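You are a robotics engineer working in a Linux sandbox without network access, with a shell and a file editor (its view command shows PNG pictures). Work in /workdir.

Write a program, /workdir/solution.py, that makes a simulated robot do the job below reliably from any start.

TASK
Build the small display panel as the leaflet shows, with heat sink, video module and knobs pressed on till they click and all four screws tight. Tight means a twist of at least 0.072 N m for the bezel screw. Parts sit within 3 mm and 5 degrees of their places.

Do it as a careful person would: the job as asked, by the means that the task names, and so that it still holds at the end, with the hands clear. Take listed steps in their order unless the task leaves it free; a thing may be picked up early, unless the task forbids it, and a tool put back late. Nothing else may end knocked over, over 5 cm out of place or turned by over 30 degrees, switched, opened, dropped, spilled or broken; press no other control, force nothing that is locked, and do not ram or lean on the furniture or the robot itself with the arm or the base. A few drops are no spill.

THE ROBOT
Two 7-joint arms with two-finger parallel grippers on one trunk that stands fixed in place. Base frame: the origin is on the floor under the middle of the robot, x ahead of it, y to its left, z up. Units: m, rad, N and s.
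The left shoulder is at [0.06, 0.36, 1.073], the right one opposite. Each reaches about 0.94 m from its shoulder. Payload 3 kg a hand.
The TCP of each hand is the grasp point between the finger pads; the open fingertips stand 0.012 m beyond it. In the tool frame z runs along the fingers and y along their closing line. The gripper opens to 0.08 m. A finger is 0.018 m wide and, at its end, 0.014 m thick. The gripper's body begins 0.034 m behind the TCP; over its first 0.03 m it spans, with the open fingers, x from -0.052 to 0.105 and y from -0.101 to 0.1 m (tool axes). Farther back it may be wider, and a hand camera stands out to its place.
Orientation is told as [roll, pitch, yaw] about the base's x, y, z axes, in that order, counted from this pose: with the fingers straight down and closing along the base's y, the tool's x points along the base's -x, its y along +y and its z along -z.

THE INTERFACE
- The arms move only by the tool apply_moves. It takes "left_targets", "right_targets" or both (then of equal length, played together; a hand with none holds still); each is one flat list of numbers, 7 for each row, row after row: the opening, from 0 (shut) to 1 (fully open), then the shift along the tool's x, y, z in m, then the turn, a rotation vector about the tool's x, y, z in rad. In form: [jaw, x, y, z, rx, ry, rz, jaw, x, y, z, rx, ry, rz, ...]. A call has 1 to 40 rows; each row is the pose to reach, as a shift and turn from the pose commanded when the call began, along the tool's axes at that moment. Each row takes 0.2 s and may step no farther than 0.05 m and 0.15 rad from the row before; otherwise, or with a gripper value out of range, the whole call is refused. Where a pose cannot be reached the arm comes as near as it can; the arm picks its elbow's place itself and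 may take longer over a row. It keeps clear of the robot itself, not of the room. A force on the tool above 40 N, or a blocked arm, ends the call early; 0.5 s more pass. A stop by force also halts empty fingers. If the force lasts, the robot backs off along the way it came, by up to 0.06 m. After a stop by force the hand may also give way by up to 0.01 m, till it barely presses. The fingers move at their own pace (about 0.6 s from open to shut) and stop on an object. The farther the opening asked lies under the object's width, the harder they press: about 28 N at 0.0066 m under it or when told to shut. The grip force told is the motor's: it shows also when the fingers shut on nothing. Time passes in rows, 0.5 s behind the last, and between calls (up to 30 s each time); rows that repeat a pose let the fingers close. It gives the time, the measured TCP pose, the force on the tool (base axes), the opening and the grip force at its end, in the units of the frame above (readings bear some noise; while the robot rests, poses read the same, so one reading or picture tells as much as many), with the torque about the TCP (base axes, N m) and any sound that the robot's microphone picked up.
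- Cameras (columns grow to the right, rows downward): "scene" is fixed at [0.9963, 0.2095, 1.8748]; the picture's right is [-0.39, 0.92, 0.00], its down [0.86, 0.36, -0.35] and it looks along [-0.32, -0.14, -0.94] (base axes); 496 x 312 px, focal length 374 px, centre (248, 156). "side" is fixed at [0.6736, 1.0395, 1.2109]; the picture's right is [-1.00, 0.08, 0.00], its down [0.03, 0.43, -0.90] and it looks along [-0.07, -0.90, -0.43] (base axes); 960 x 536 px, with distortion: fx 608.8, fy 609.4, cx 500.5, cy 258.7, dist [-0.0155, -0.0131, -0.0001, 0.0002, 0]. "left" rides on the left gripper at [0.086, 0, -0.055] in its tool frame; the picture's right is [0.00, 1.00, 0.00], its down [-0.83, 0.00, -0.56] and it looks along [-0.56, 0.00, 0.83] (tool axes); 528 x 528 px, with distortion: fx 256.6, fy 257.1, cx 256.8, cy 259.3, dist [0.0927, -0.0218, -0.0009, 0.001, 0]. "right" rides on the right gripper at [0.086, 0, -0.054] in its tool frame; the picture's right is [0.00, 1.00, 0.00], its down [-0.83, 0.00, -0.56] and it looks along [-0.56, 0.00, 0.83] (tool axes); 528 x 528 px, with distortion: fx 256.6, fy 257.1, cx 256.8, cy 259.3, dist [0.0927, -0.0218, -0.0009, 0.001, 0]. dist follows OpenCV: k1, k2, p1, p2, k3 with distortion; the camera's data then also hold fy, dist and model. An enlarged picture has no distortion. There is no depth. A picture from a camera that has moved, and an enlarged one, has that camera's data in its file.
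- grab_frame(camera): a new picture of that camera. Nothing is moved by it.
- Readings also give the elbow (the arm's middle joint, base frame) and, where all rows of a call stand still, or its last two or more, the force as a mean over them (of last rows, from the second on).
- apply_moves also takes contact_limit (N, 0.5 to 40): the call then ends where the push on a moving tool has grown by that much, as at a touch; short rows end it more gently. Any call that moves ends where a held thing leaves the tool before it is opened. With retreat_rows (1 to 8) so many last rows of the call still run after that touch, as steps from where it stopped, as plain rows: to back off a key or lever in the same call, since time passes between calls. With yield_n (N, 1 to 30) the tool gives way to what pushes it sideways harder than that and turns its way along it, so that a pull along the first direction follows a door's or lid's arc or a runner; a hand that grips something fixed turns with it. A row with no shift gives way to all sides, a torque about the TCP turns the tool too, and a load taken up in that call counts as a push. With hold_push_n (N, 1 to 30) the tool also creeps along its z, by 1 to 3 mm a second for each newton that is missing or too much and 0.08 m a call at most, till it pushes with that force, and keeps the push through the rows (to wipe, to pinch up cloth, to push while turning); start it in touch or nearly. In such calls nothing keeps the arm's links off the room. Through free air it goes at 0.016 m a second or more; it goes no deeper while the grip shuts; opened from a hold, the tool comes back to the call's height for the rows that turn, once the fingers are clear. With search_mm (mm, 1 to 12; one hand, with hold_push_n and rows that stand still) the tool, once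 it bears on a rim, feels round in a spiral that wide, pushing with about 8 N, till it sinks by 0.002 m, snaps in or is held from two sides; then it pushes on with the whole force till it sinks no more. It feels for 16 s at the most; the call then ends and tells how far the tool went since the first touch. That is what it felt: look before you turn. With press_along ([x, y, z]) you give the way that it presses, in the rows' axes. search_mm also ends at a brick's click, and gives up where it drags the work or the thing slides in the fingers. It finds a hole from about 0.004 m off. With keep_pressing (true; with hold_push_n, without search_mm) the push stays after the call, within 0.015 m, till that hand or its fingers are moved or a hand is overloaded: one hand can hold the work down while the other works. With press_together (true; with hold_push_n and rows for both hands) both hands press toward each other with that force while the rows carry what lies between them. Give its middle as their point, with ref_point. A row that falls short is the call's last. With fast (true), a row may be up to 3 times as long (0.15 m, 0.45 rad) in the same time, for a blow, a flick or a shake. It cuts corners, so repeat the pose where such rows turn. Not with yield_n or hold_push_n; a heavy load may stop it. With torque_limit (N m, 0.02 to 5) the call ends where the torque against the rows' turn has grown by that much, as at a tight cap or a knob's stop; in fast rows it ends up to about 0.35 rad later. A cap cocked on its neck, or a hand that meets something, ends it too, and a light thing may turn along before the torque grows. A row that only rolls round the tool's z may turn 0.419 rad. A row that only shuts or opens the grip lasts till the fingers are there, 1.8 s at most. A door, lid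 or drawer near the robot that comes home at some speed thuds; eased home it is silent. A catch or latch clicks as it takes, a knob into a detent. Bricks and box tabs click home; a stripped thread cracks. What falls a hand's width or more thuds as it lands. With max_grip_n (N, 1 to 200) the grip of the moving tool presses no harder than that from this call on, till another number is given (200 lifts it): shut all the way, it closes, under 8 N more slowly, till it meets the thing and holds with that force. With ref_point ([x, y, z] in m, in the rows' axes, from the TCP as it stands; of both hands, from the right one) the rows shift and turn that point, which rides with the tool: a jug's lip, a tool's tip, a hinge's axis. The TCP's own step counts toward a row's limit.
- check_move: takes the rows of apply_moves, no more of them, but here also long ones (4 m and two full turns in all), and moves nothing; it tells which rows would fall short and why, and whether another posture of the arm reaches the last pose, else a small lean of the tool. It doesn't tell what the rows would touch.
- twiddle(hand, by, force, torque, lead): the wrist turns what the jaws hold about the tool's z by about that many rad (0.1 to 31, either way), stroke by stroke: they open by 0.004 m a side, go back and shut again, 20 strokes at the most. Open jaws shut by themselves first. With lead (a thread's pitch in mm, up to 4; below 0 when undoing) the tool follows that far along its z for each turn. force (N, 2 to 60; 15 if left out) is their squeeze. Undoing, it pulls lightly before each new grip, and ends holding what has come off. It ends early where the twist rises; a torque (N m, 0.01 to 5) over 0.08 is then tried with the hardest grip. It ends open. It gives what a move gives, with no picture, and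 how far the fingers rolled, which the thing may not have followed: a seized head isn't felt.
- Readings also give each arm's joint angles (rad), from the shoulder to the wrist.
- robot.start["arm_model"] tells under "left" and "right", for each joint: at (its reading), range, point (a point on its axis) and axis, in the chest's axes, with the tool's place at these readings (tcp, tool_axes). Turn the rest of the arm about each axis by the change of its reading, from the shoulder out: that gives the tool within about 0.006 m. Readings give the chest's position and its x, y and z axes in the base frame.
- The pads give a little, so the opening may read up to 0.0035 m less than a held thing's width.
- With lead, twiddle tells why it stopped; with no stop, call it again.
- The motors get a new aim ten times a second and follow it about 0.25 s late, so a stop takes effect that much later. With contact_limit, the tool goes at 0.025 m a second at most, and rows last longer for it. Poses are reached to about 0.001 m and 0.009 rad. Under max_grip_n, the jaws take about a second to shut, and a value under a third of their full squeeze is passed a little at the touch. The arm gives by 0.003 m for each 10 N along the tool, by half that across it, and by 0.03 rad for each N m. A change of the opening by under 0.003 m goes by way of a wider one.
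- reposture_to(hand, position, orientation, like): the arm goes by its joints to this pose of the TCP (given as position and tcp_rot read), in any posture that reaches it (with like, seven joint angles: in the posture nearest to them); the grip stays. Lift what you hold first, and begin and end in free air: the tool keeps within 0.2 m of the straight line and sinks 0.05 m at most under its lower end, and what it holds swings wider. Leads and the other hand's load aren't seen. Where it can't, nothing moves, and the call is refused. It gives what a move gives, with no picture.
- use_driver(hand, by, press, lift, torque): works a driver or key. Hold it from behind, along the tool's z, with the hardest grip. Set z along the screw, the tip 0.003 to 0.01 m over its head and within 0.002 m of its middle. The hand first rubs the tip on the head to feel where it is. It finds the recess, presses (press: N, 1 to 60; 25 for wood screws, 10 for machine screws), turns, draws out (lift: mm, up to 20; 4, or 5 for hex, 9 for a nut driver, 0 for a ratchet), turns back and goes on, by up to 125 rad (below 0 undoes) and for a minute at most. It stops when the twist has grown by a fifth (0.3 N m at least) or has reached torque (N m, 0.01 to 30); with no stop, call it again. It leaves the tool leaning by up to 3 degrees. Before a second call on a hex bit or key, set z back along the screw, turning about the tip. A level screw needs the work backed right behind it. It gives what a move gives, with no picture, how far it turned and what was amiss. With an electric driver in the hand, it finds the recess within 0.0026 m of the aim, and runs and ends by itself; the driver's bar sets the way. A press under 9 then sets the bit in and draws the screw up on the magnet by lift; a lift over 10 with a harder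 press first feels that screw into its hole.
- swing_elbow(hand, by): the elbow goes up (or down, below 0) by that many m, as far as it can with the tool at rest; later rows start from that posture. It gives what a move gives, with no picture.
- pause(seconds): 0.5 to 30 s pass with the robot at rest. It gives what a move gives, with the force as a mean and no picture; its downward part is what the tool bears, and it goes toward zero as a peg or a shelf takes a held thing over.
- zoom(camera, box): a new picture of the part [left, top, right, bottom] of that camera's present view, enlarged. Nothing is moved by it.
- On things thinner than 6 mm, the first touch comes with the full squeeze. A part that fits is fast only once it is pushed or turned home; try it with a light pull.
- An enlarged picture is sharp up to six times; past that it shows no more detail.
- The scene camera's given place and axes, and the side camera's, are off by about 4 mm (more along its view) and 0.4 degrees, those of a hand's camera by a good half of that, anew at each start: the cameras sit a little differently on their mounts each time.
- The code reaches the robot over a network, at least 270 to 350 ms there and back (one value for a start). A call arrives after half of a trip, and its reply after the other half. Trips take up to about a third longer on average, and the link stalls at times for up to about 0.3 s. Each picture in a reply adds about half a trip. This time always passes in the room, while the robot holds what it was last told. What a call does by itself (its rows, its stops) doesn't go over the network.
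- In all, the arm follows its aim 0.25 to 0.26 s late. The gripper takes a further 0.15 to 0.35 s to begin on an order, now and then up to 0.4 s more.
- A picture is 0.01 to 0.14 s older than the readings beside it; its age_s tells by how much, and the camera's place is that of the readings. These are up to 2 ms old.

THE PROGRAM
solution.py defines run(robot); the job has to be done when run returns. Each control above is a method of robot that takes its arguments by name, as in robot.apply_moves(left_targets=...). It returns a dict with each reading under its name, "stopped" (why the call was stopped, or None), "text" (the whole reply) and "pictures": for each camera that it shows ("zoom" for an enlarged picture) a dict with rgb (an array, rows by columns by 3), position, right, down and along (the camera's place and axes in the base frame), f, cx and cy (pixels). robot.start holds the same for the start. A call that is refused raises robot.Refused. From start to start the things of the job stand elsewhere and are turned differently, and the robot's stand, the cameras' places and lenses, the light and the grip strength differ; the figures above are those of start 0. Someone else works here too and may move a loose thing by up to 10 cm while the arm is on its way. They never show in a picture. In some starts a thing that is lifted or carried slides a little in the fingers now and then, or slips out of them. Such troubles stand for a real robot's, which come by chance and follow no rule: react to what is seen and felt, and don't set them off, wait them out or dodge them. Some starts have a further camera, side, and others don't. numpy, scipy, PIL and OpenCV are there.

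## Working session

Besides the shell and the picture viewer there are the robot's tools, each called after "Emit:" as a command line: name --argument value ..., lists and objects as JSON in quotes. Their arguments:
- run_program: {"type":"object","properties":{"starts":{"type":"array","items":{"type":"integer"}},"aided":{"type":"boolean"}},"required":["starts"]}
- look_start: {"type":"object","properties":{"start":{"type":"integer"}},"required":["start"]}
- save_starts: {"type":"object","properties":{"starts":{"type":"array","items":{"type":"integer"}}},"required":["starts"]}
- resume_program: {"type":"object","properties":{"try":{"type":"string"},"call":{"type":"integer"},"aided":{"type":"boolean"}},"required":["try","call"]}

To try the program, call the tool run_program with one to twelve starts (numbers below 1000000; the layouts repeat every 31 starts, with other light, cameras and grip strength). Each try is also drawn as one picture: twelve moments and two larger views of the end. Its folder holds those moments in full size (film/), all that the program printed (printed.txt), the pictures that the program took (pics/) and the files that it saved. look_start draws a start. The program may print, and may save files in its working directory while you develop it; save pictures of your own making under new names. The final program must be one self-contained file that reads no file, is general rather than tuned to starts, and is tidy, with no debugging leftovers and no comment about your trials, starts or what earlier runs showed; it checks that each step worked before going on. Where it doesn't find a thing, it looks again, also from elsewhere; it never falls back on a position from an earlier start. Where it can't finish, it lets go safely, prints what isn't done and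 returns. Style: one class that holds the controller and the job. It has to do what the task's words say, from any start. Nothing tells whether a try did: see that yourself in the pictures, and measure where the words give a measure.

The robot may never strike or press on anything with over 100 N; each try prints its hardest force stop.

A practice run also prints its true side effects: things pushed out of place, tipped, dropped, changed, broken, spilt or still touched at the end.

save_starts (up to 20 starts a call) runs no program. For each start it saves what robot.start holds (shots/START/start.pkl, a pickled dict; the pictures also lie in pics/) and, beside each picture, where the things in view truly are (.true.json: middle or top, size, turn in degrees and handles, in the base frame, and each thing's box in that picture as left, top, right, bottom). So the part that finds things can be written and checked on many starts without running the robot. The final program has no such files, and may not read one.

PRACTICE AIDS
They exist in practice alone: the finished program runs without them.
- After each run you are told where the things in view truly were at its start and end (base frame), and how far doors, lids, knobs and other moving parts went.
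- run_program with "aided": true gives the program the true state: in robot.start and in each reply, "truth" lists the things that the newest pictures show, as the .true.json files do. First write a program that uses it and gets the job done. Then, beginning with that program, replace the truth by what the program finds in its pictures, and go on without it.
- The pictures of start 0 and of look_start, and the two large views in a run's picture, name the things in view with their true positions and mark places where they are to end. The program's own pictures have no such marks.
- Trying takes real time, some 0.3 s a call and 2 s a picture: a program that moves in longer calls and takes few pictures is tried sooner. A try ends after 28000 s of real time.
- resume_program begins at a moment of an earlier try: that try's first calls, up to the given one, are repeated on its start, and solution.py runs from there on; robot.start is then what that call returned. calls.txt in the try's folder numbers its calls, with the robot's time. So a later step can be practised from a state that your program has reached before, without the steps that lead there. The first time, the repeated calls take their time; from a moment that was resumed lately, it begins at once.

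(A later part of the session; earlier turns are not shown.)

View /workdir/pics/m.png

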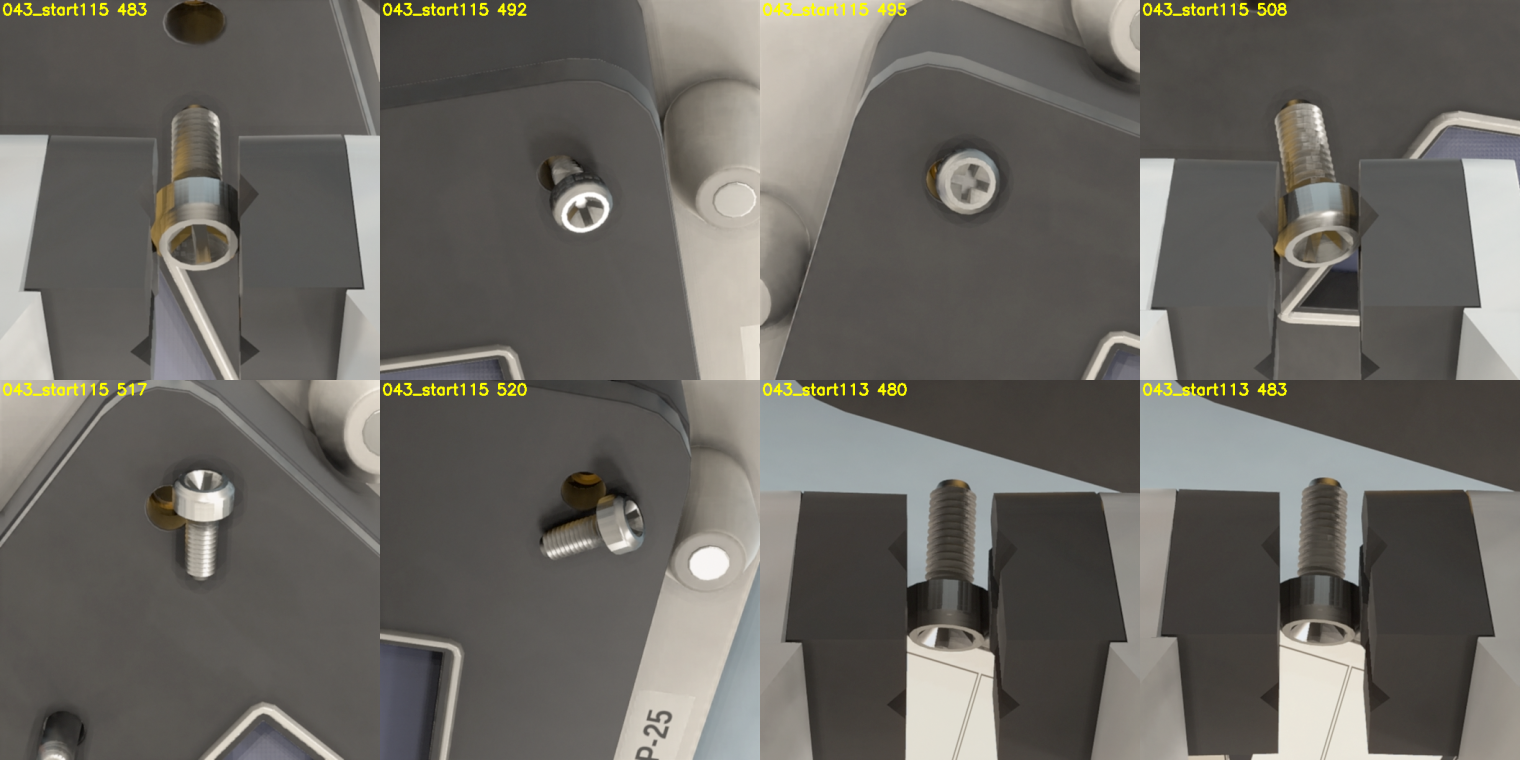

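```bash
cd /workdir; wc -l src/*.py; sed -n 1,420p src/e_builder.py
```

```text
  135 src/a_geometry.py
  189 src/b_shapes.py
  297 src/c_vision.py
  255 src/d_planning.py
  806 src/e_builder.py
 1682 total


# ---------------------------------------------------------------- the controller and the job

SMALL = {"sink": 0.6, "video": 0.6, "speaker": 0.7, "knob": 0.65, "screw": 0.52}  # least quality of a fit
LARGE = {  # where each is looked for first, in the housing's frame, with the height of its middle
    "leaflet": (0, 300, 126), "holder": (300, 100, 21), "tray": (300, 0, -8.5), "screwdriver": (300, 0, -1),
    "rest": (-300, 0, -12), "board": (-300, 0, 4), "display": (-300, 0, 3.6), "bezel": (-300, 0, 8),
}
LEANS = {  # how each may lie, from the likely to the unlikely
    **dict.fromkeys(SMALL, [(0, 15, 30), (90, 180), (45, 60, 75, 105, 120, 135, 150, 165)]),
    **dict.fromkeys(("board", "display", "bezel"), [(0,), (10, 22), (35,)]),
    "screw": [(0, 25, 78), (90, 180), (45, 63, 105, 120, 150)], "driver": [(0,), (85, 95), (15, 70, 110)],
}
STATIONS = [(-330, -85), (-330, 60), (-50, 60), (-30, -85), (220, -85), (200, 60), (460, 60), (480, -85)]
SURFACES = ("tray", "rest", "stand", "holder", "nest", "housing", "board", "display", "bezel")
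SURE = 3.5  # evidence that no look-alike reaches
AWKWARD = 14  # the effort of a plan from which on a better one is sought
CEILING = BENCH + 450
RELAXED = [-0.35, 0.1, 0.0, 2.1, 0.0, 0.95, -0.35]  # joint angles of a parked arm
TILE = [107, 5, 407, 305]
TORQUE = 0.15  # N m, twice what counts as tight
SCREW_HOME = 35.2  # height of a tight screw's tip in the housing


class PanelBuilder:
    """A step that goes wrong raises RuntimeError; it is then tried again from what the cameras show."""

    def __init__(self, robot):
        self.robot = robot
        self.reading = robot.start
        self.aim = {hand: self.tool(hand) for hand in HANDS}
        self.jaw = {hand: 80.0 for hand in HANDS}
        self.lens = {hand: robot.start["pictures"][hand] for hand in HANDS}
        self.camera = {hand: inv(self.tool(hand)) @ make_view(self.lens[hand], hand, pose()).told for hand in HANDS}
        self.mount = {hand: pose() for hand in HANDS}
        self.things = []
        self.lost = {}
        self.surveys = 0
        self.panel = None
        self.driver_home = None

    # ------------------------------------------------------------ what is where

    def tool(self, hand):
        roll, pitch, yaw = np.degrees(self.reading[f"{hand}_tcp_rot"])
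        return pose(*1000 * np.array(self.reading[f"{hand}_position"]), yaw, pitch, roll) @ DOWN

    def opening(self, hand):
        return 1000 * self.reading[f"{hand}_gripper_width"]

    def clicked(self):
        return "snap" in str(self.reading.get("heard"))

    def each(self, kind):
        return [thing for thing in self.things if thing.kind == kind]

    def load(self, hand):
        return next((thing for thing in self.things if thing.hand == hand), None)

    def lose(self, part, how):
        self.things = [thing for thing in self.things if thing is not part]
        self.lost[part.kind] = np.array(part.trail[-8:] + [middle(part)])
        raise RuntimeError(f"the {part.kind} {how}")

    def others(self, but):
        return [thing for thing in self.things if thing is not but]

    def near(self, part):
        return [thing for thing in self.others(part) if distance(thing, middle(part)[None], 250)[0] < 250]

    def arm(self, hand):
        return arm_parts(hand, self.tool(hand), self.opening(hand))

    def scene(self, hand):
        """All that a hand has to keep clear of."""
        return [thing for thing in self.things if thing.hand != hand] + self.arm(other_hand(hand))

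    def screens(self, hand, but):
        """All that may hide a thing from a hand's camera."""
        return self.others(but) + self.arm(hand)[:2] + self.arm(other_hand(hand))

    # ------------------------------------------------------------ moving

    def rows(self, hand, poses):
        values, before = [], np.zeros(3)
        for frame in poses:
            shift, turn = np.split(difference(pose(), inv(self.aim[hand]) @ frame), 2)
            before = min(turn, turn - 2 * np.pi * unit(turn), key=lambda same: norm(same - before))
            values += [min(self.jaw[hand] / 80, 1), *shift / 1000, *before]
        return {f"{hand}_targets": [float(value) for value in values]}

    def send(self, hand, poses, **options):
        """Runs the poses as rows, keeps track of the commanded pose, and tells why they stopped."""
        for first in range(0, len(poses), 40):
            part, start = poses[first:first + 40], self.aim[hand]
            self.reading = self.robot.apply_moves(**self.rows(hand, part), **options)
            stopped, tool = self.reading["stopped"], self.tool(hand)
            way, error = difference(start, part[-1]), difference(part[-1], tool)
            if stopped or "hold_push_n" in options or norm(error[:3]) > 6:
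                self.aim[hand] = tool
            elif norm(self.reading[f"{hand}_ft_force"]) > 5:
                self.aim[hand] = part[-1]
            else:
                self.aim[hand] = nudged(part[-1], error * min(0.8, 0.25 + norm(way[:3]) / 400))
            dropped = "left the tool" in (stopped or "")
            if load := self.load(hand):
                done = np.argmin([norm(frame[:3, 3] - tool[:3, 3]) for frame in part]) + 1
                load.trail += [carry(frame @ load.held, load.form.middle) for frame in part[:done]]
                load.pose = tool @ load.held
                load.fast |= self.clicked()
                if dropped or self.opening(hand) < 3:
                    self.lose(load, "slipped out of the fingers")
            elif dropped:  # late news of a slip that is already known
                return self.send(hand, poses[first:], **options)
            if stopped:
                return stopped
        return ""

    def move(self, hand, goal):
        if self.send(hand, between(self.aim[hand], goal, 15, 5) + [goal] * 2):
            raise RuntimeError(f"the {hand} hand was stopped")

    def feel(self, hand, goal, force, step=2.0):
        """Moves slowly towards goal, and tells whether the hand met something."""
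        return bool(self.send(hand, between(self.aim[hand], goal, step, 3) + [goal], contact_limit=force))

    def set_jaw(self, hand, opening):
        self.jaw[hand] = opening
        self.send(hand, [self.aim[hand]])

    def room(self, hand, tool, scene, limit):
        load = self.load(hand)
        movers = arm_parts(hand, tool, max(self.jaw[hand], self.opening(hand)))
        return clearance(movers + ([make_thing(load.kind, tool @ load.held)] if load else []), scene, limit)

    def climb(self, hand, course, scene):
        """How high a hand must be at each stance of a course, if it never goes down again."""
        level, levels = course[0, 2], []
        for values in course:
            tool = tool_pose(hand, values)
            while level < CEILING and self.room(hand, shifted(tool, (level - values[2]) * Z), scene, 14) < 14:
                level += 8
            levels.append(level)
        return np.array(levels[1:] + [level])

    def route(self, hand, goal):
        """A clear way to goal, or None. A load is kept low, so that it cannot fall far."""
        scene, load = self.scene(hand), self.load(hand)
        start, end = stance(hand, self.aim[hand]), stance(hand, goal)
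        for pull in (0, 70, 160):
            half = (start + end) / 2
            half[:3] += pull * heading(bearing(SHOULDERS[hand] - half[:3]))
            course = np.vstack([start, glide([start, half, end], 0.5)])
            there, back = self.climb(hand, course, scene), self.climb(hand, course[::-1], scene)[::-1]
            low, top = np.minimum(there, back), max(there[-1], back[0])
            straight = np.maximum(low, np.linspace(there[0], back[-1], len(low)))
            for levels in (low, straight, top + 50) if load else (straight, low, top + 50):
                course[:, 2] = levels
                way = [tool_pose(hand, values) for values in glide([start, *course, end], 0.55 if load else 1)] + [goal]
                if (low.max() < CEILING and all(norm(wrist(hand, tool)) < 719 for tool in way)
                        and all(self.room(hand, tool, scene, 1) > 0 for tool in way) and self.reaches(hand, way)):
                    return way
        return None

    def reaches(self, hand, way):
        sparse = way[::-(len(way) // 30 + 1)][::-1]
        return "fall short" not in self.robot.check_move(**self.rows(hand, sparse))["text"]

    def follow(self, hand, way):
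        if way is None:
            raise RuntimeError(f"the {hand} hand has no clear way")
        stopped = any(self.send(hand, leg) for leg in np.array_split(way, len(way) // 20 + 1))
        if not stopped and 6 < offset(self.tool(hand), way[-1]) < 30:
            self.move(hand, way[-1])
        if stopped or offset(self.tool(hand), way[-1]) > 6:
            raise RuntimeError(f"the {hand} hand did not arrive")

    def travel(self, hand, goal):
        way = self.route(hand, goal)
        if way is None and self.wound_up(hand):
            self.park(hand)
            way = self.route(hand, goal)
        self.follow(hand, way)

    def wound_up(self, hand):
        """Whether the shoulder joints have turned against each other, which takes away from their range."""
        return abs(self.reading[f"{hand}_joint angles"][2]) > 1

    def park(self, hand):
        goal = pose(600, 1.55 * SHOULDERS[hand][1], HIGH) @ DOWN
        if offset(self.aim[hand], goal) > 20:
            self.follow(hand, self.route(hand, goal))
        if self.wound_up(hand):
            position, orientation = (list(self.reading[f"{hand}_{name}"]) for name in ("position", "tcp_rot"))
            self.reading = self.robot.reposture_to(hand=hand, position=position, orientation=orientation, like=RELAXED)
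            self.aim[hand] = self.tool(hand)

    def make_ready(self, hand):
        self.park(other_hand(hand))
        if self.wound_up(hand):
            self.park(hand)

    def take_hand(self, place):
        """The hand nearer to a place; the other makes way."""
        hand = min(HANDS, key=lambda name: norm(place - SHOULDERS[name]) + norm(place - self.aim[name][:3, 3]) / 4)
        self.make_ready(hand)
        return hand

    # ------------------------------------------------------------ looking

    def picture(self, hand, box):
        reply = self.robot.zoom(camera=hand, box=[int(value) for value in box])
        return make_view(reply["pictures"]["zoom"], hand, self.mount[hand])

    def zoom(self, hand, points, margin):
        """An enlarged picture of the points and of margin mm around them."""
        lens = self.lens[hand]
        full = min(lens["rgb"].shape[:2])
        local = carry(inv(self.tool(hand) @ self.camera[hand] @ self.mount[hand]), np.atleast_2d(points))
        flat = np.vstack([(local[:, :2] + by) / local[:, 2:].clip(1) for by in (-margin, margin)]).clip(-1.1, 1.1)
        flat *= 1 + lens["dist"][0] * (flat ** 2).sum(1, keepdims=True)
        pixels = (flat * lens["f"] + [lens["cx"], lens["cy"]]).clip(0, full)
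        size = int(max(np.ptp(pixels, axis=0).max(), full / 6))
        corner = np.rint((pixels.min(0) + pixels.max(0) - size) / 2).clip(0, full - size)
        return self.picture(hand, [*corner, *(corner + size)])

    def face(self, hand, place, radius, span, but=None, views=(), apart=28):
        """Brings a camera to where it sees the place, from another side than in the views, if it can."""
        scene = self.scene(hand)
        screens = [thing for thing in scene if thing is not but]
        now = stance(hand, self.aim[hand])

        def suits(tool):
            sight = carry(tool, EYE) - place
            return (all(angle(sight, view.pose[:3, 3] - place) > apart for view in views)
                    and in_sight(tool, place, radius, screens))

        def effort(cost, tool):
            return cost + strain(hand, tool) + norm((stance(hand, tool) - now) / [300, 300, 300, 90, 90, 120])

        if suits(self.aim[hand]) and 0.6 < norm(carry(self.aim[hand], EYE) - place) / span < 1.7:
            return True
        options = sorted(((effort(*option), option[1]) for option in viewpoints(place, span)), key=lambda pair: pair[0])
        for cost, tool in options:
            if cost < np.inf and suits(tool) and self.room(hand, tool, scene, 25) > 24:
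                if way := self.route(hand, tool):
                    self.follow(hand, way)
                    return True
        return False

    def close_up(self, hand, points, margin, but=None):
        """An enlarged picture with the other known small parts painted out, lest they be taken for the one sought."""
        view = self.zoom(hand, points, margin)
        decoys = [part for part in self.others(but) if part.kind in SMALL and not self.concealed(part, view)]
        mask = (covered(view, decoys) & ~covered(view, [but] if but else [])).astype(np.uint8)
        view.image = cv2.inpaint(view.image.astype(np.uint8), mask, 2, cv2.INPAINT_TELEA).astype(np.float32)
        return view

    def concealed(self, part, view):
        points = carry(part.pose, part.form.skin)
        return np.any([hidden(thing, points, view.pose[:3, 3]) for thing in self.others(part)], 0).mean() > 0.85

    def views_of(self, hand, thing, margin):
        """Pictures of a thing from two sides, as far as the hand can get them."""
        views, points = [], carry(thing.pose, thing.form.skin)
        top = np.r_[middle(thing)[:2], points[:, 2].max()]
        radius, span = min(0.7 * thing.form.radius, 15), min(140 + thing.form.radius, 230)
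        while len(views) < 2 and any(self.face(hand, top, size, span, thing, views) for size in (radius, 0)):
            views.append(self.close_up(hand, points, margin, thing))
        return views

    def credit(self, kind, found, but=None):
        """The evidence of a fit, or none where that would put the thing into something else or into mid-air."""
        part, scene = make_thing(kind, found.pose), self.others(but)
        depth = -min(distance(thing, middle(part)[None], 0)[0] for thing in scene)
        sunk = depth > min(part.form.radius / 5, 4.5) or clearance([part], [], 0) < -7
        afloat = clearance([part], scene, 21) > min(0.45 * part.form.radius, 20)
        known = kind in SMALL and any(norm(middle(part) - middle(twin)) < 9 for twin in scene if twin.kind in SMALL)
        return 0 if sunk or afloat or known else found.evidence

    def look(self, hand, part):
        """Measures a part's pose from two sides, and returns the evidence for it: 0 if it is not there."""
        views, screens, fits = self.views_of(hand, part, 22), self.screens(hand, part), []
        if not views:
            return 0
        for leans in LEANS[part.kind]:
            frames = [part.pose] + attitudes(part.form, middle(part), leans)
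            fits.append(locate(part.form, views, frames, 20, (20, 20, 5), screens))
            found = max(fits, key=lambda each: self.credit(part.kind, each, part))
            if found.quality > 0.8:
                break
        if found.quality < 0.53 or self.credit(part.kind, found, part) < 1.8:
            return 0
        backwards = part.kind in ONE_WAY and found.pose[:3, 0] @ self.panel[:3, 0] < 0
        part.pose, part.trail = found.pose @ pose(yaw=180 * backwards), []
        ground = [thing for thing in self.others(part) if thing.kind in SURFACES and tilt(part.pose) > 45]
        part.pose = shifted(part.pose, min(-clearance([part], ground, 0), 2.5) * Z)
        return found.evidence

    def find_housing(self):
        """Finds the housing, and calibrates both cameras on it from above all that stands on the bench."""
        form = SHAPES["housing"]
        for place in ([720, 60, BENCH + 44], [720, -150, BENCH + 44], [720, 270, BENCH + 44]):
            hand = self.take_hand(place)
            self.travel(hand, pose(place[0] - 20, place[1], HIGH + 40) @ DOWN)
            frames = [frame @ pose(yaw=180) for frame in attitudes(form, np.array(place), [0])]
            views = [self.picture(hand, [40, 0, 480, 440])]
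            found = sweep(form, views, frames, 170)
            if locate(form, views, heights(found.pose, 4), 20, (20, 5, 0.5)).quality > 0.7:
                break
        else:
            raise RuntimeError("the housing is not to be seen")
        housing, unknown, matches = make_thing("housing", found.pose), make_thing("unknown", found.pose), []
        self.things = [unknown]
        for hand, end in zip(HANDS, (-30, 30)):
            self.park(other_hand(hand))
            views = []
            while len(views) < 4 and self.face(hand, carry(housing.pose, [end, 0, 39]), 0, 330, unknown, views, 33):
                views.append(self.zoom(hand, carry(housing.pose, form.skin), 8))
                screens = self.screens(hand, unknown)
                found = locate(form, views[-1:], heights(housing.pose, 4), 24, (20, 5, 0.5), screens)
                if found.quality > 0.7:
                    matches.append(match_edges(form, found.pose, views[-1], 0.8, screens))
            if sum(match.view.hand == hand for match in matches) < 2:
                raise RuntimeError(f"the {hand} camera shows the housing too badly")
        frame, self.mount = calibrate(housing.pose, matches)
        self.panel = housing.pose = pose(*frame[:3, 3], bearing(frame[:3, 0]))
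        self.things = [housing, make_thing("nest", self.panel)]
        return True

    def tile(self, place):
        """A picture of the bench from high over a place."""
        hand = self.take_hand(place)
        out = (place - SHOULDERS[hand])[:2]
        self.travel(hand, pose(*SHOULDERS[hand][:2] + unit(out) * min(norm(out), 765), HIGH) @ DOWN)
        return self.picture(hand, TILE)

    def missing(self, kinds):
        return [kind for kind in kinds if len(self.each(kind)) < (len(RECIPES[kind].seats) if kind in SMALL else 1)]

    def find_large(self, kind, tiles, centre):
        form = SHAPES[kind]
        frames = attitudes(form, centre, [87 if kind == "screwdriver" else 0])
        if kind == "leaflet":
            frames = [frame for frame in frames if frame[:3, 1] @ self.panel[:3, 1] > 0.7]
        near = sorted(tiles, key=lambda tile: abs((tile.pose[:3, 3] - centre) @ self.panel[:3, 0]))[:4]
        found = sweep(form, near, frames, 200)
        if found.quality > (0.65 if kind in RECIPES else 0.5) and found.evidence > 1:
            self.things.append(make_thing(kind, found.pose))
            if kind == "holder":
                self.driver_home = shifted(found.pose, 6 * Z)
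                self.things.append(make_thing("driver", self.driver_home))
            if kind == "bezel" and not self.each("stand"):
                self.things.append(make_thing("stand", found.pose))

    def find_small(self, tiles):
        """Looks closely at each speck in the tiles, till no small part is missing."""
        spots = [(score, place, tile) for tile in tiles for score, place in specks(tile, self.things)]
        spots = sorted(spots, key=lambda spot: (spot[0] < 0.22, spot[1][1] if spot[0] >= 0.22 else -spot[0]))
        empty = []
        for _, place, tile in spots:
            if not self.missing(SMALL) or len(empty) > 12:
                break
            known = [(onto_level(tile, middle(part), place[2]), part.form.radius + 3)
                     for part in self.things if part.kind in SMALL]
            if all(norm(place - centre) > radius for centre, radius in known + empty) and not self.identify(place):
                empty.append((place, 12))

    def identify(self, place):
        hand = self.take_hand(place)
        if not self.face(hand, place + 8 * Z, 6, 210):
            return False
        view, screens = self.close_up(hand, place, 45), self.screens(hand, None)
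        spots = [np.r_[place[:2], patch[2]] for patch in self.patches(place, 20)]
        for kind in self.missing(SMALL):
            windows = [Record(view=view, screens=screens, spot=spot, reach=SHAPES[kind].radius + 4) for spot in spots]
            fits = [self.recognise(kind, window, sum(LEANS[kind][:self.surveys], ())) for window in windows]
            found = max(fits, key=lambda each: self.credit(kind, each))
            if found.quality > SMALL[kind] and self.credit(kind, found) > 1.5:
                self.things.append(make_thing(kind, found.pose))
                return True
        return False

    def survey(self):
        """Looks over the whole bench, each time from other places, for all that has not been found."""
        shift = min(self.surveys, 1) * heading(137 * self.surveys) * [110, 45, 0]
        self.surveys += 1
        tiles = [self.tile(carry(self.panel, [x, y, 0] + shift)) for x, y in STATIONS]
        for side in (1, 0, -1):
            for kind in self.missing(LARGE):
                self.find_large(kind, tiles, carry(self.panel, np.multiply(LARGE[kind], [side, 1, 1])))
        if self.missing(("leaflet", "holder")):
            raise RuntimeError("the tall things on the bench are not all to be seen")
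        self.find_small(tiles)

    def patches(self, place, reach):
        """A spot on each broad surface that lies within reach of a place."""
        spread = np.linspace(-reach, reach, 7)
        points = np.stack(np.meshgrid(place[0] + spread, place[1] + spread, BENCH + np.arange(0, 72, 1.5)), -1)
        filled = np.any([distance(thing, points, 1) < 0.7 for thing in self.things if thing.kind in SURFACES], 0)
        tops = (filled * points[..., 2]).max(2).clip(BENCH)
        return [np.r_[np.median(points[tops == top, 0, :2], 0), top] for top in np.unique(tops)[::-1]
                if (tops == top).sum() > 5]

    def windows(self, form, trail):
        """Pictures of patches of the bench and of what stands on it, ever farther from a trail."""
        pitch = min(4 * form.radius, 70)
        grid = [np.median(trail, 0)[:2] + pitch * np.array(by) for by in product(range(-8, 9), repeat=2)]
        offs = [norm(trail[:, :2] - place, axis=1) for place in grid]
        for place in ranked((-off.min() - off.mean(), place) for off, place in zip(offs, grid) if off.min() < 140):
            for patch in self.patches(place, pitch / 2):
                hand, spot, reach = self.take_hand(patch), np.r_[place, patch[2]], 0.6 * pitch
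                if self.face(hand, patch + 8 * Z, 0, 120 + 3 * min(form.radius, 50)):
                    view = self.close_up(hand, spot + 8 * Z, reach + form.radius + 5)
                    yield Record(view=view, screens=self.screens(hand, None), spot=spot, reach=reach)

    def recognise(self, kind, window, leans):
        form = SHAPES[kind]
        frames = [resting(form, frame, window.spot) for frame in attitudes(form, window.spot, leans)]
```

```bash
cd /workdir; sed -n 420,900p src/e_builder.py
```

```text
        frames = [resting(form, frame, window.spot) for frame in attitudes(form, window.spot, leans)]
        return locate(form, [window.view], frames, window.reach, (20, form.radius / 5, 5), window.screens)

    def suspects(self, kind, trail):
        """Poses in which a lost thing may be: first as it may well lie, then in any way."""
        likely, possible, unlikely = LEANS[kind]
        windows = []
        if kind == "driver":
            yield self.driver_home
        for window in self.windows(SHAPES[kind], trail):
            windows.append(window)
            if self.credit(kind, found := self.recognise(kind, window, likely + possible)) > 1.2:
                yield found.pose
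        fits = [self.recognise(kind, window, likely + possible + unlikely) for window in windows]
        yield from ranked((found.evidence, found.pose) for found in fits if self.credit(kind, found) > 0)[:16]

    def hunt(self, kind):
        """Looks for a thing that has fallen or was moved. A doubtful find counts only if there is no better one."""
        finds = []
        for frame in self.suspects(kind, self.lost[kind]):
            part = make_thing(kind, frame)
            if all(norm(middle(part) - middle(tried)) > 8 for _, tried in finds):
                self.things.append(part)
                finds.append((self.look(self.take_hand(middle(part)), part), self.things.pop()))
                if finds[-1][0] > SURE:
                    break
        else:
            self.survey()
        if self.missing([kind]):
            self.things += ranked(find for find in finds if find[0])[:1]
        del self.lost[kind]

    def fetch(self, kind, rank=lambda thing: 0):
        """The loose thing of a kind that ranks first, newly measured."""
        if kind in self.lost:
            self.hunt(kind)
        if all(thing.fitted for thing in self.each(kind)):
            self.survey()
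        loose = [thing for thing in self.each(kind) if not thing.fitted]
        if not loose:
            raise RuntimeError(f"no loose {kind} is to be seen")
        part = min(loose, key=rank)
        hand = self.take_hand(middle(part))
        if not self.look(hand, part):
            self.lose(part, "is not where it was")
        if distance(self.each("housing")[0], middle(part)[None], 20)[0] < 20:
            covered_up = any(bezel.fitted or bezel is part for bezel in self.each("bezel"))
            self.gauge(hand, "bezel" if covered_up else "housing")
        return part

    def gauge(self, hand, kind):
        """Measures how the panel has shifted in its nest, by the housing or by a part fitted to it."""
        base = self.each(kind)[0]
        seat = RECIPES[kind].seats[0] if kind in RECIPES else pose()
        view = self.zoom(hand, carry(self.panel @ seat, base.form.skin), 5)
        guesses = [self.panel @ seat @ pose(x, y) for x, y in ((0, 0), *product((-1.5, 1.5), repeat=2))]
        found = best_fit(base.form, guesses, [view], (2, 0.3, 0.05), self.screens(hand, base), 2)
        if found.quality < 0.6 or found.evidence < 2.5:
            return
        frame = found.pose @ inv(seat)
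        panel = pose(*frame[:2, 3], self.panel[2, 3], bearing(frame[:3, 0]))
        for thing in self.things:
            if thing.fitted or thing.kind == "housing":
                thing.pose = panel @ inv(self.panel) @ thing.pose
        self.panel = panel

    # ------------------------------------------------------------ handling

    def plan(self, part, *errands, grips=None):
        """The best hand and grip to bring a part to one place of each errand, or None."""
        scene, best, bound = self.others(part), None, np.inf
        for grip, hand in product(grips or RECIPES[part.kind].grips, HANDS):
            base = grip.cost + norm(middle(part) - SHOULDERS[hand]) / 200
            cost, start = best_place(hand, alike(part, part.pose, base), grip.frame, grip.gape, self.things, bound)
            for places in errands:
                if cost < bound:
                    cost += best_place(hand, places, grip.frame, grip.width + 3, scene, bound - cost)[0]
            if cost < bound and not snag(hand, start @ grip.frame, grip, scene):
                bound, best = cost, Record(hand=hand, grip=grip, start=start, effort=cost - 4 * len(errands))
        return best

    def plan_hard(self, part, *errands):
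        """The same, but where the usual grips won't do, with others that suit just the way in which the part lies."""
        if (plan := self.plan(part, *errands)) and plan.effort < AWKWARD:
            return plan
        steps, near = RECIPES[part.kind], self.near(part)
        quarters = range(0, 360, 360 // (part.form.fold or 4))
        grips = [contrive(hand, part, flank, turn, near) for hand, flank, turn in product(HANDS, steps.faces, quarters)]
        return self.plan(part, *errands, grips=grips + steps.grips)

    def spare_places(self, part):
        """Ways to set a part down for a new grip, at the freest spots in front of the housing."""
        scene, level = self.others(part), BENCH - self.panel[2, 3]
        spots = carry(self.panel, [[x, -160, level] for x in range(-300, 301, 25)])
        rooms = np.min([distance(thing, spots + 5 * Z, 60 + part.form.radius) for thing in scene], 0)
        merits = rooms - norm(spots - middle(part), axis=1) / 30
        return [(cost + (merits.max() - merits[i]) / 10, frame)
                for i in np.argsort(-merits)[:3] for cost, frame in rests(part, spots[i])
                if part.kind in SMALL or clearance([make_thing(part.kind, shifted(frame, 3 * Z))], scene, 3) > 2]

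    def pick(self, part, plan):
        if plan is None:
            raise RuntimeError(f"no hand can grip the {part.kind}")
        hand, grip, form = plan.hand, plan.grip, part.form
        closing = (plan.start @ grip.frame)[:3, 1]
        up = unit(Z - closing[2] * closing)
        self.make_ready(hand)
        self.jaw[hand] = grip.gape
        self.travel(hand, shifted(plan.start @ grip.frame, 45 * up))
        screens = self.screens(hand, part)
        view = self.zoom(hand, carry(part.pose, form.edges[:, :3]), 6)
        guesses = [part.pose] + search(form, [view], [part.pose], 3, 1)
        found = best_fit(form, guesses, [view], (2, 0.1, 0.3), screens)
        if found.quality < 0.4 and len(seen_edges(form, part.pose, view, screens)) > 40:
            raise RuntimeError(f"the {part.kind} has moved")
        start = shifted(plan.start, (carry(found.pose, form.middle) - middle(part)) * [1, 1, 0])
        if self.feel(hand, start @ grip.frame, 4, 4) and difference(start @ grip.frame, self.tool(hand))[2] > 2:
            raise RuntimeError(f"the fingers met something at the {part.kind}")
        self.close_on(part, hand, grip, start)
        self.move(hand, shifted(self.aim[hand], (84 if part.kind == "driver" else 18) * up))

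    def close_on(self, part, hand, grip, start):
        self.set_jaw(hand, 0)
        if not -4.5 < self.opening(hand) - grip.width < 2.5:
            raise RuntimeError(f"the fingers missed the {part.kind}")
        if norm(self.reading[f"{hand}_ft_force"]) > 6:
            raise RuntimeError(f"the fingers caught something beside the {part.kind}")
        held = inv(grip.frame)  # the pads centre the part and turn it flat against them
        part.held = nudged(held, difference(held, inv(self.tool(hand)) @ start) * [1, 0, 1, 0, 1, 0])
        part.hand, part.fast = hand, False

    def has_slid(self, part):
        """Looks whether a part has slid in the fingers, and takes that into account."""
        tool, screens = self.tool(part.hand), self.screens(part.hand, part)
        views = [self.zoom(part.hand, carry(part.pose, part.form.edges[:, :3]), 10)]
        found = fit(part.form, part.pose, views, (2, 2, 5), screens)
        if found.quality < 0.75:
            slides = product((0, -3, 3), (0, -3, 3), (0, -7, 7))
            guesses = [tool @ pose(x, 0, z, pitch=pitch) @ part.held for x, z, pitch in slides]
            found = best_fit(part.form, guesses, views, (2, 2, 5), screens, max(1.5, 2 * part.form.grain))
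        shift = carry(found.pose, part.form.middle) - middle(part)
        turned = angle(part.pose[:3, 2], found.pose[:3, 2]) > 1.5 + 70 / part.form.radius
        if found.evidence < 3 or norm(shift * [1, 1, 0.6]) < 1.4 and not turned:
            return False
        part.pose = found.pose if turned or part.kind not in SMALL else shifted(part.pose, shift)
        part.held = inv(tool) @ part.pose
        return True

    def hover(self, part, places, height):
        """Carries a part over the best of the places, which it returns."""
        for _ in range(3):
            jaw, scene = self.opening(part.hand) + 4, self.others(part)
            place = best_place(part.hand, places, inv(part.held), jaw, scene, leeway=3)[1]
            if place is None:
                raise RuntimeError(f"the {part.kind} is held badly")
            self.travel(part.hand, shifted(place @ inv(part.held), height * Z))
            if not self.has_slid(part):
                break
        return place

    def touch(self, hand, goal, jaw=0):
        """Lowers the empty fingers towards goal, and tells whether they met something."""
        self.make_ready(hand)
        self.set_jaw(hand, jaw)
        self.travel(hand, shifted(goal, 22 * Z))
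        return self.feel(hand, goal, 3)

    def press(self, hand, force, axis=Z, rows=None, **options):
        along = [float(value) for value in -axis @ self.aim[hand][:3, :3]]
        return self.send(hand, rows or [self.aim[hand]] * 8, hold_push_n=force, press_along=along, **options)

    def put(self, part, places, steps=recipe([], entry=0)):
        """Lowers the held part onto its place, feels for the way in where it sticks, and lets go."""
        hand = part.hand
        seat = inv(self.panel) @ self.hover(part, places, steps.entry + 14)
        if steps.base:
            self.gauge(hand, steps.base)
        goal = self.panel @ seat @ inv(part.held)
        self.move(hand, shifted(goal, (steps.entry + 2) * Z))
        self.feel(hand, shifted(goal, -(2 if steps.push else 4) * Z), 3, 1.2)
        if steps.push:
            self.press(hand, steps.push)
        if steps.entry and not part.fast and difference(goal, self.tool(hand))[2] > 2:
            self.press(hand, max(steps.push, 8), search_mm=3)
        self.release(hand)

    def release(self, hand):
        if load := self.load(hand):
            load.hand = None
        self.set_jaw(hand, self.jaw[hand] or self.opening(hand) + 5)
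        self.move(hand, shifted(self.aim[hand], 35 * Z))

    # ------------------------------------------------------------ fitting parts

    def seated(self, part, seat):
        places = [frame for _, frame in alike(part, seat)]
        error = min((difference(frame, part.pose) for frame in places), key=lambda step: abs(step[5]))
        proud = 3 if RECIPES[part.kind].push or part.kind == "screw" else 1.8
        return (norm(error[:2]) < 3 and error[2] < proud and tilt(part.pose) < 1 + 60 / part.form.radius
                and (abs(np.degrees(error[5])) < 4 or not part.form.fold))

    def press_home(self, part):
        """Presses a seated part with the shut fingertips, harder where it has not clicked yet."""
        if plan := self.plan(part):
            self.touch(plan.hand, plan.start @ plan.grip.frame)
            self.press(plan.hand, RECIPES[part.kind].push * (0.7 if part.fast else 2))
            part.fast |= self.clicked()
            self.move(plan.hand, shifted(self.aim[plan.hand], 35 * Z))

    def drag(self, part):
        """Draws a part that no hand can grip a little way, with a fingertip on its top."""
        best = min((stroke(hand, part, self.near(part)) for hand in HANDS), key=lambda each: each.effort)
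        if best.room < 0 or not self.touch(best.hand, shifted(best.start, -5 * Z), best.jaw):
            self.lose(part, "is not to be got at")
        hand, start = best.hand, self.aim[best.hand]
        self.press(hand, 3, rows=[start] * 3 + between(start, shifted(start, best.shift), 3, 3))
        part.pose = shifted(part.pose, best.shift)
        self.move(hand, shifted(self.aim[hand], 35 * Z))

    def set_aside(self, part):
        """Moves a part to a free spot, turning it upright or towards that."""
        places = self.spare_places(part)
        if plan := self.plan_hard(part, places):
            self.pick(part, plan)
            self.put(part, places)
        else:
            self.drag(part)

    def free_cramped(self):
        """Moves out a screw or knob that no hand could get at once the bezel is on, till there is none."""
        for kind in list(self.lost):
            self.hunt(kind)
        present, parts = self.things, self.each("screw") + self.each("knob")
        self.things = present + [make_thing(kind, self.panel @ seat)
                                 for kind in ("display", "bezel", "screw") for seat in RECIPES[kind].seats]
        cramped = next((part for part in parts if not (plan := self.plan_hard(part)) or plan.effort > AWKWARD), None)
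        self.things = present
        if cramped:
            self.set_aside(self.fetch(cramped.kind, lambda thing: thing is not cramped))
        return not cramped

    def take_stock(self):
        """Finds all parts, with up to three surveys, and makes them easy to get at."""
        self.survey()
        if self.missing(RECIPES) and self.surveys < 3:
            return False
        self.persist(self.free_cramped)
        return True

    def install(self, kind):
        """Brings a part to a free seat, by way of the bench where it needs a new grip, or finds it seated."""
        steps = RECIPES[kind]
        seats = [self.panel @ seat for seat in steps.seats]
        seats = [seat for seat in seats if all(offset(twin.pose, seat) > 9 for twin in self.each(kind) if twin.fitted)]
        part = self.fetch(kind, lambda thing: min(offset(thing.pose, seat) for seat in seats) * (9 + tilt(thing.pose)))
        if any(self.seated(part, seat) or part.fast and offset(part.pose, seat) < 5 for seat in seats):
            if steps.push:
                self.press_home(part)
            part.fitted = part.fast or not steps.push
            return part.fitted
        places = []
        for seat, drop in product(seats, (0, 2, 4) if kind == "screw" else [0]):
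            in_front = seat[0, 3] < self.panel[0, 3] - 20  # the seats behind are filled first
            places += alike(part, shifted(seat, drop * Z), 2 * drop + 4 * in_front)
        if plan := (self.plan if steps.push else self.plan_hard)(part, places):
            self.pick(part, plan)
            self.put(part, places, steps)
        else:
            self.set_aside(part)
        return False

    # ------------------------------------------------------------ driving screws

    def take_driver(self):
        if held := [driver for driver in self.each("driver") if driver.hand]:
            return held[0]
        driver = self.fetch("driver")
        plan = self.plan(driver, *(bit_places(screw) for screw in self.each("screw") if not screw.fast))
        if plan and tilt(driver.pose) < 10:
            self.driver_home = pose(*plan.start[:3, 3], bearing(plan.start[:3, 0]))
        self.pick(driver, plan)
        return driver

    def sight(self, driver, screw):
        """Looks at bit and screw with the free hand, and tells where the driver's tip has to go."""
        helper = other_hand(driver.hand)
        views = self.views_of(helper, screw, 32)
        if not views:
            raise RuntimeError("there is no view of the screw")
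        screens = [thing for thing in self.screens(helper, screw) if thing is not driver]
        head = locate(screw.form, views, heights(screw.pose, 1.5), 5, (5, 5, 3), screens)
        bit = locate(SHAPES["bit"], views, heights(driver.pose, 2), 12, (5, 5, 1), screens)
        if head.quality < 0.45 or bit.quality < 0.6:
            raise RuntimeError("the bit is not to be seen over the screw")
        screw.pose = head.pose
        return carry(screw.pose, screw.form.high * Z) + difference(bit.pose, driver.pose)[:3]

    def set_bit(self, driver, recess):
        """Lowers the bit till it touches, and again where it has landed off the middle."""
        hand, axis = driver.hand, driver.pose[:3, 2]
        goal = shifted(self.tool(hand), recess - driver.pose[:3, 3])
        for tolerance in (0.7, 0.8, 1.0, 1.2, 1.4):
            self.move(hand, shifted(goal, 4 * axis))
            touched = self.feel(hand, shifted(goal, -8 * axis), 2.5, 1)
            miss = np.cross(axis, np.cross(recess - driver.pose[:3, 3], axis))
            if touched and norm(miss) < tolerance:
                return
            goal = shifted(goal, 0.6 * miss)
        raise RuntimeError("the bit does not land in the screw")

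    def tighten(self, seat):
        """The driver runs while it is pushed; the wrist's slight turn sets the axis whose twist is watched."""
        screw = min(self.each("screw"), key=lambda thing: offset(self.panel @ seat, thing.pose))
        driver = self.take_driver()
        hand, helper = driver.hand, other_hand(driver.hand)
        self.park(helper)
        self.hover(driver, bit_places(screw), 9)
        self.set_bit(driver, self.sight(driver, screw))
        axis = driver.pose[:3, 2]
        rows = [nudged(self.aim[hand], np.r_[0, 0, 0, -0.001 * row * axis]) for row in range(1, 41)]
        twisted = "torque grew" in self.press(hand, 12, axis, rows, torque_limit=TORQUE)
        eased = driver.pose @ pose(yaw=7) @ inv(driver.held)  # a bit under twist would lift the panel
        self.move(hand, eased)
        self.move(hand, shifted(eased, 16 * axis))
        view, home = self.zoom(helper, middle(screw), 18), self.panel[2, 3] + SCREW_HOME
        guesses = [pose(*screw.pose[:2, 3], home + rise) for rise in np.arange(-1, 5, 0.7)]
        found = best_fit(screw.form, guesses, [view], (0.3, 1, 1), self.screens(helper, screw), 1.2)
        if found.quality > 0.4:
            screw.pose, screw.fast = found.pose, twisted and found.pose[2, 3] < home + 1.7
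        return screw.fast

    def stow_driver(self):
        driver = self.each("driver")[0] if any(self.load(hand) for hand in HANDS) else self.fetch("driver")
        if not driver.hand and offset(driver.pose, self.driver_home) < 10 and tilt(driver.pose) < 8:
            return True
        driver = self.take_driver()
        self.park(other_hand(driver.hand))
        self.put(driver, [(abs(twist), self.driver_home @ pose(yaw=twist)) for twist in (0, -7, 7)], RECIPES["driver"])
        return False

    # ------------------------------------------------------------ the job

    def recover(self):
        """After a setback, sets a held part down and draws the hands back. The driver stays in its hand."""
        for hand in HANDS:
            load = self.load(hand)
            close = self.room(hand, self.aim[hand], self.scene(hand), 10) < 10
            if close and load:
                self.move(hand, shifted(self.aim[hand], 30 * Z))
            elif close:
                self.release(hand)
            if load and load.kind != "driver":
                self.put(load, self.spare_places(load))

    def persist(self, step, *arguments, tries=24):
        """Repeats a step till it finds its work done, and tells whether it did."""
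        for _ in range(tries):
            try:
                self.recover()
                if step(*arguments):
                    return True
            except (RuntimeError, ValueError, self.robot.Refused) as setback:
                print(f"Setback: {setback}")
        return False

    def clear_hands(self):
        for hand in sorted(HANDS, key=lambda name: not self.load(name)):
            if self.load(hand):
                self.stow_driver()
            self.park(hand)
        return True

    def build(self):
        jobs = [("find the housing", self.find_housing), ("find the parts", self.take_stock)]
        for kind, steps in RECIPES.items():
            jobs += [(f"fit {kind} {i + 1}", self.install, kind) for i in range(len(steps.seats))]
            if kind == "screw":
                jobs += [(f"tighten screw {i}", self.tighten, seat) for i, seat in enumerate(steps.seats, 1)]
                jobs += [("put the driver back", self.stow_driver)]
        while jobs and self.persist(*jobs[0][1:]):
            jobs.pop(0)
        undone = [job[0] for job in jobs] + ["clear the hands"] * (not self.persist(self.clear_hands, tries=3))
        print("Not done: " + ", ".join(undone) if undone else "The panel is built.")


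def run(robot):
    PanelBuilder(robot).build()
```

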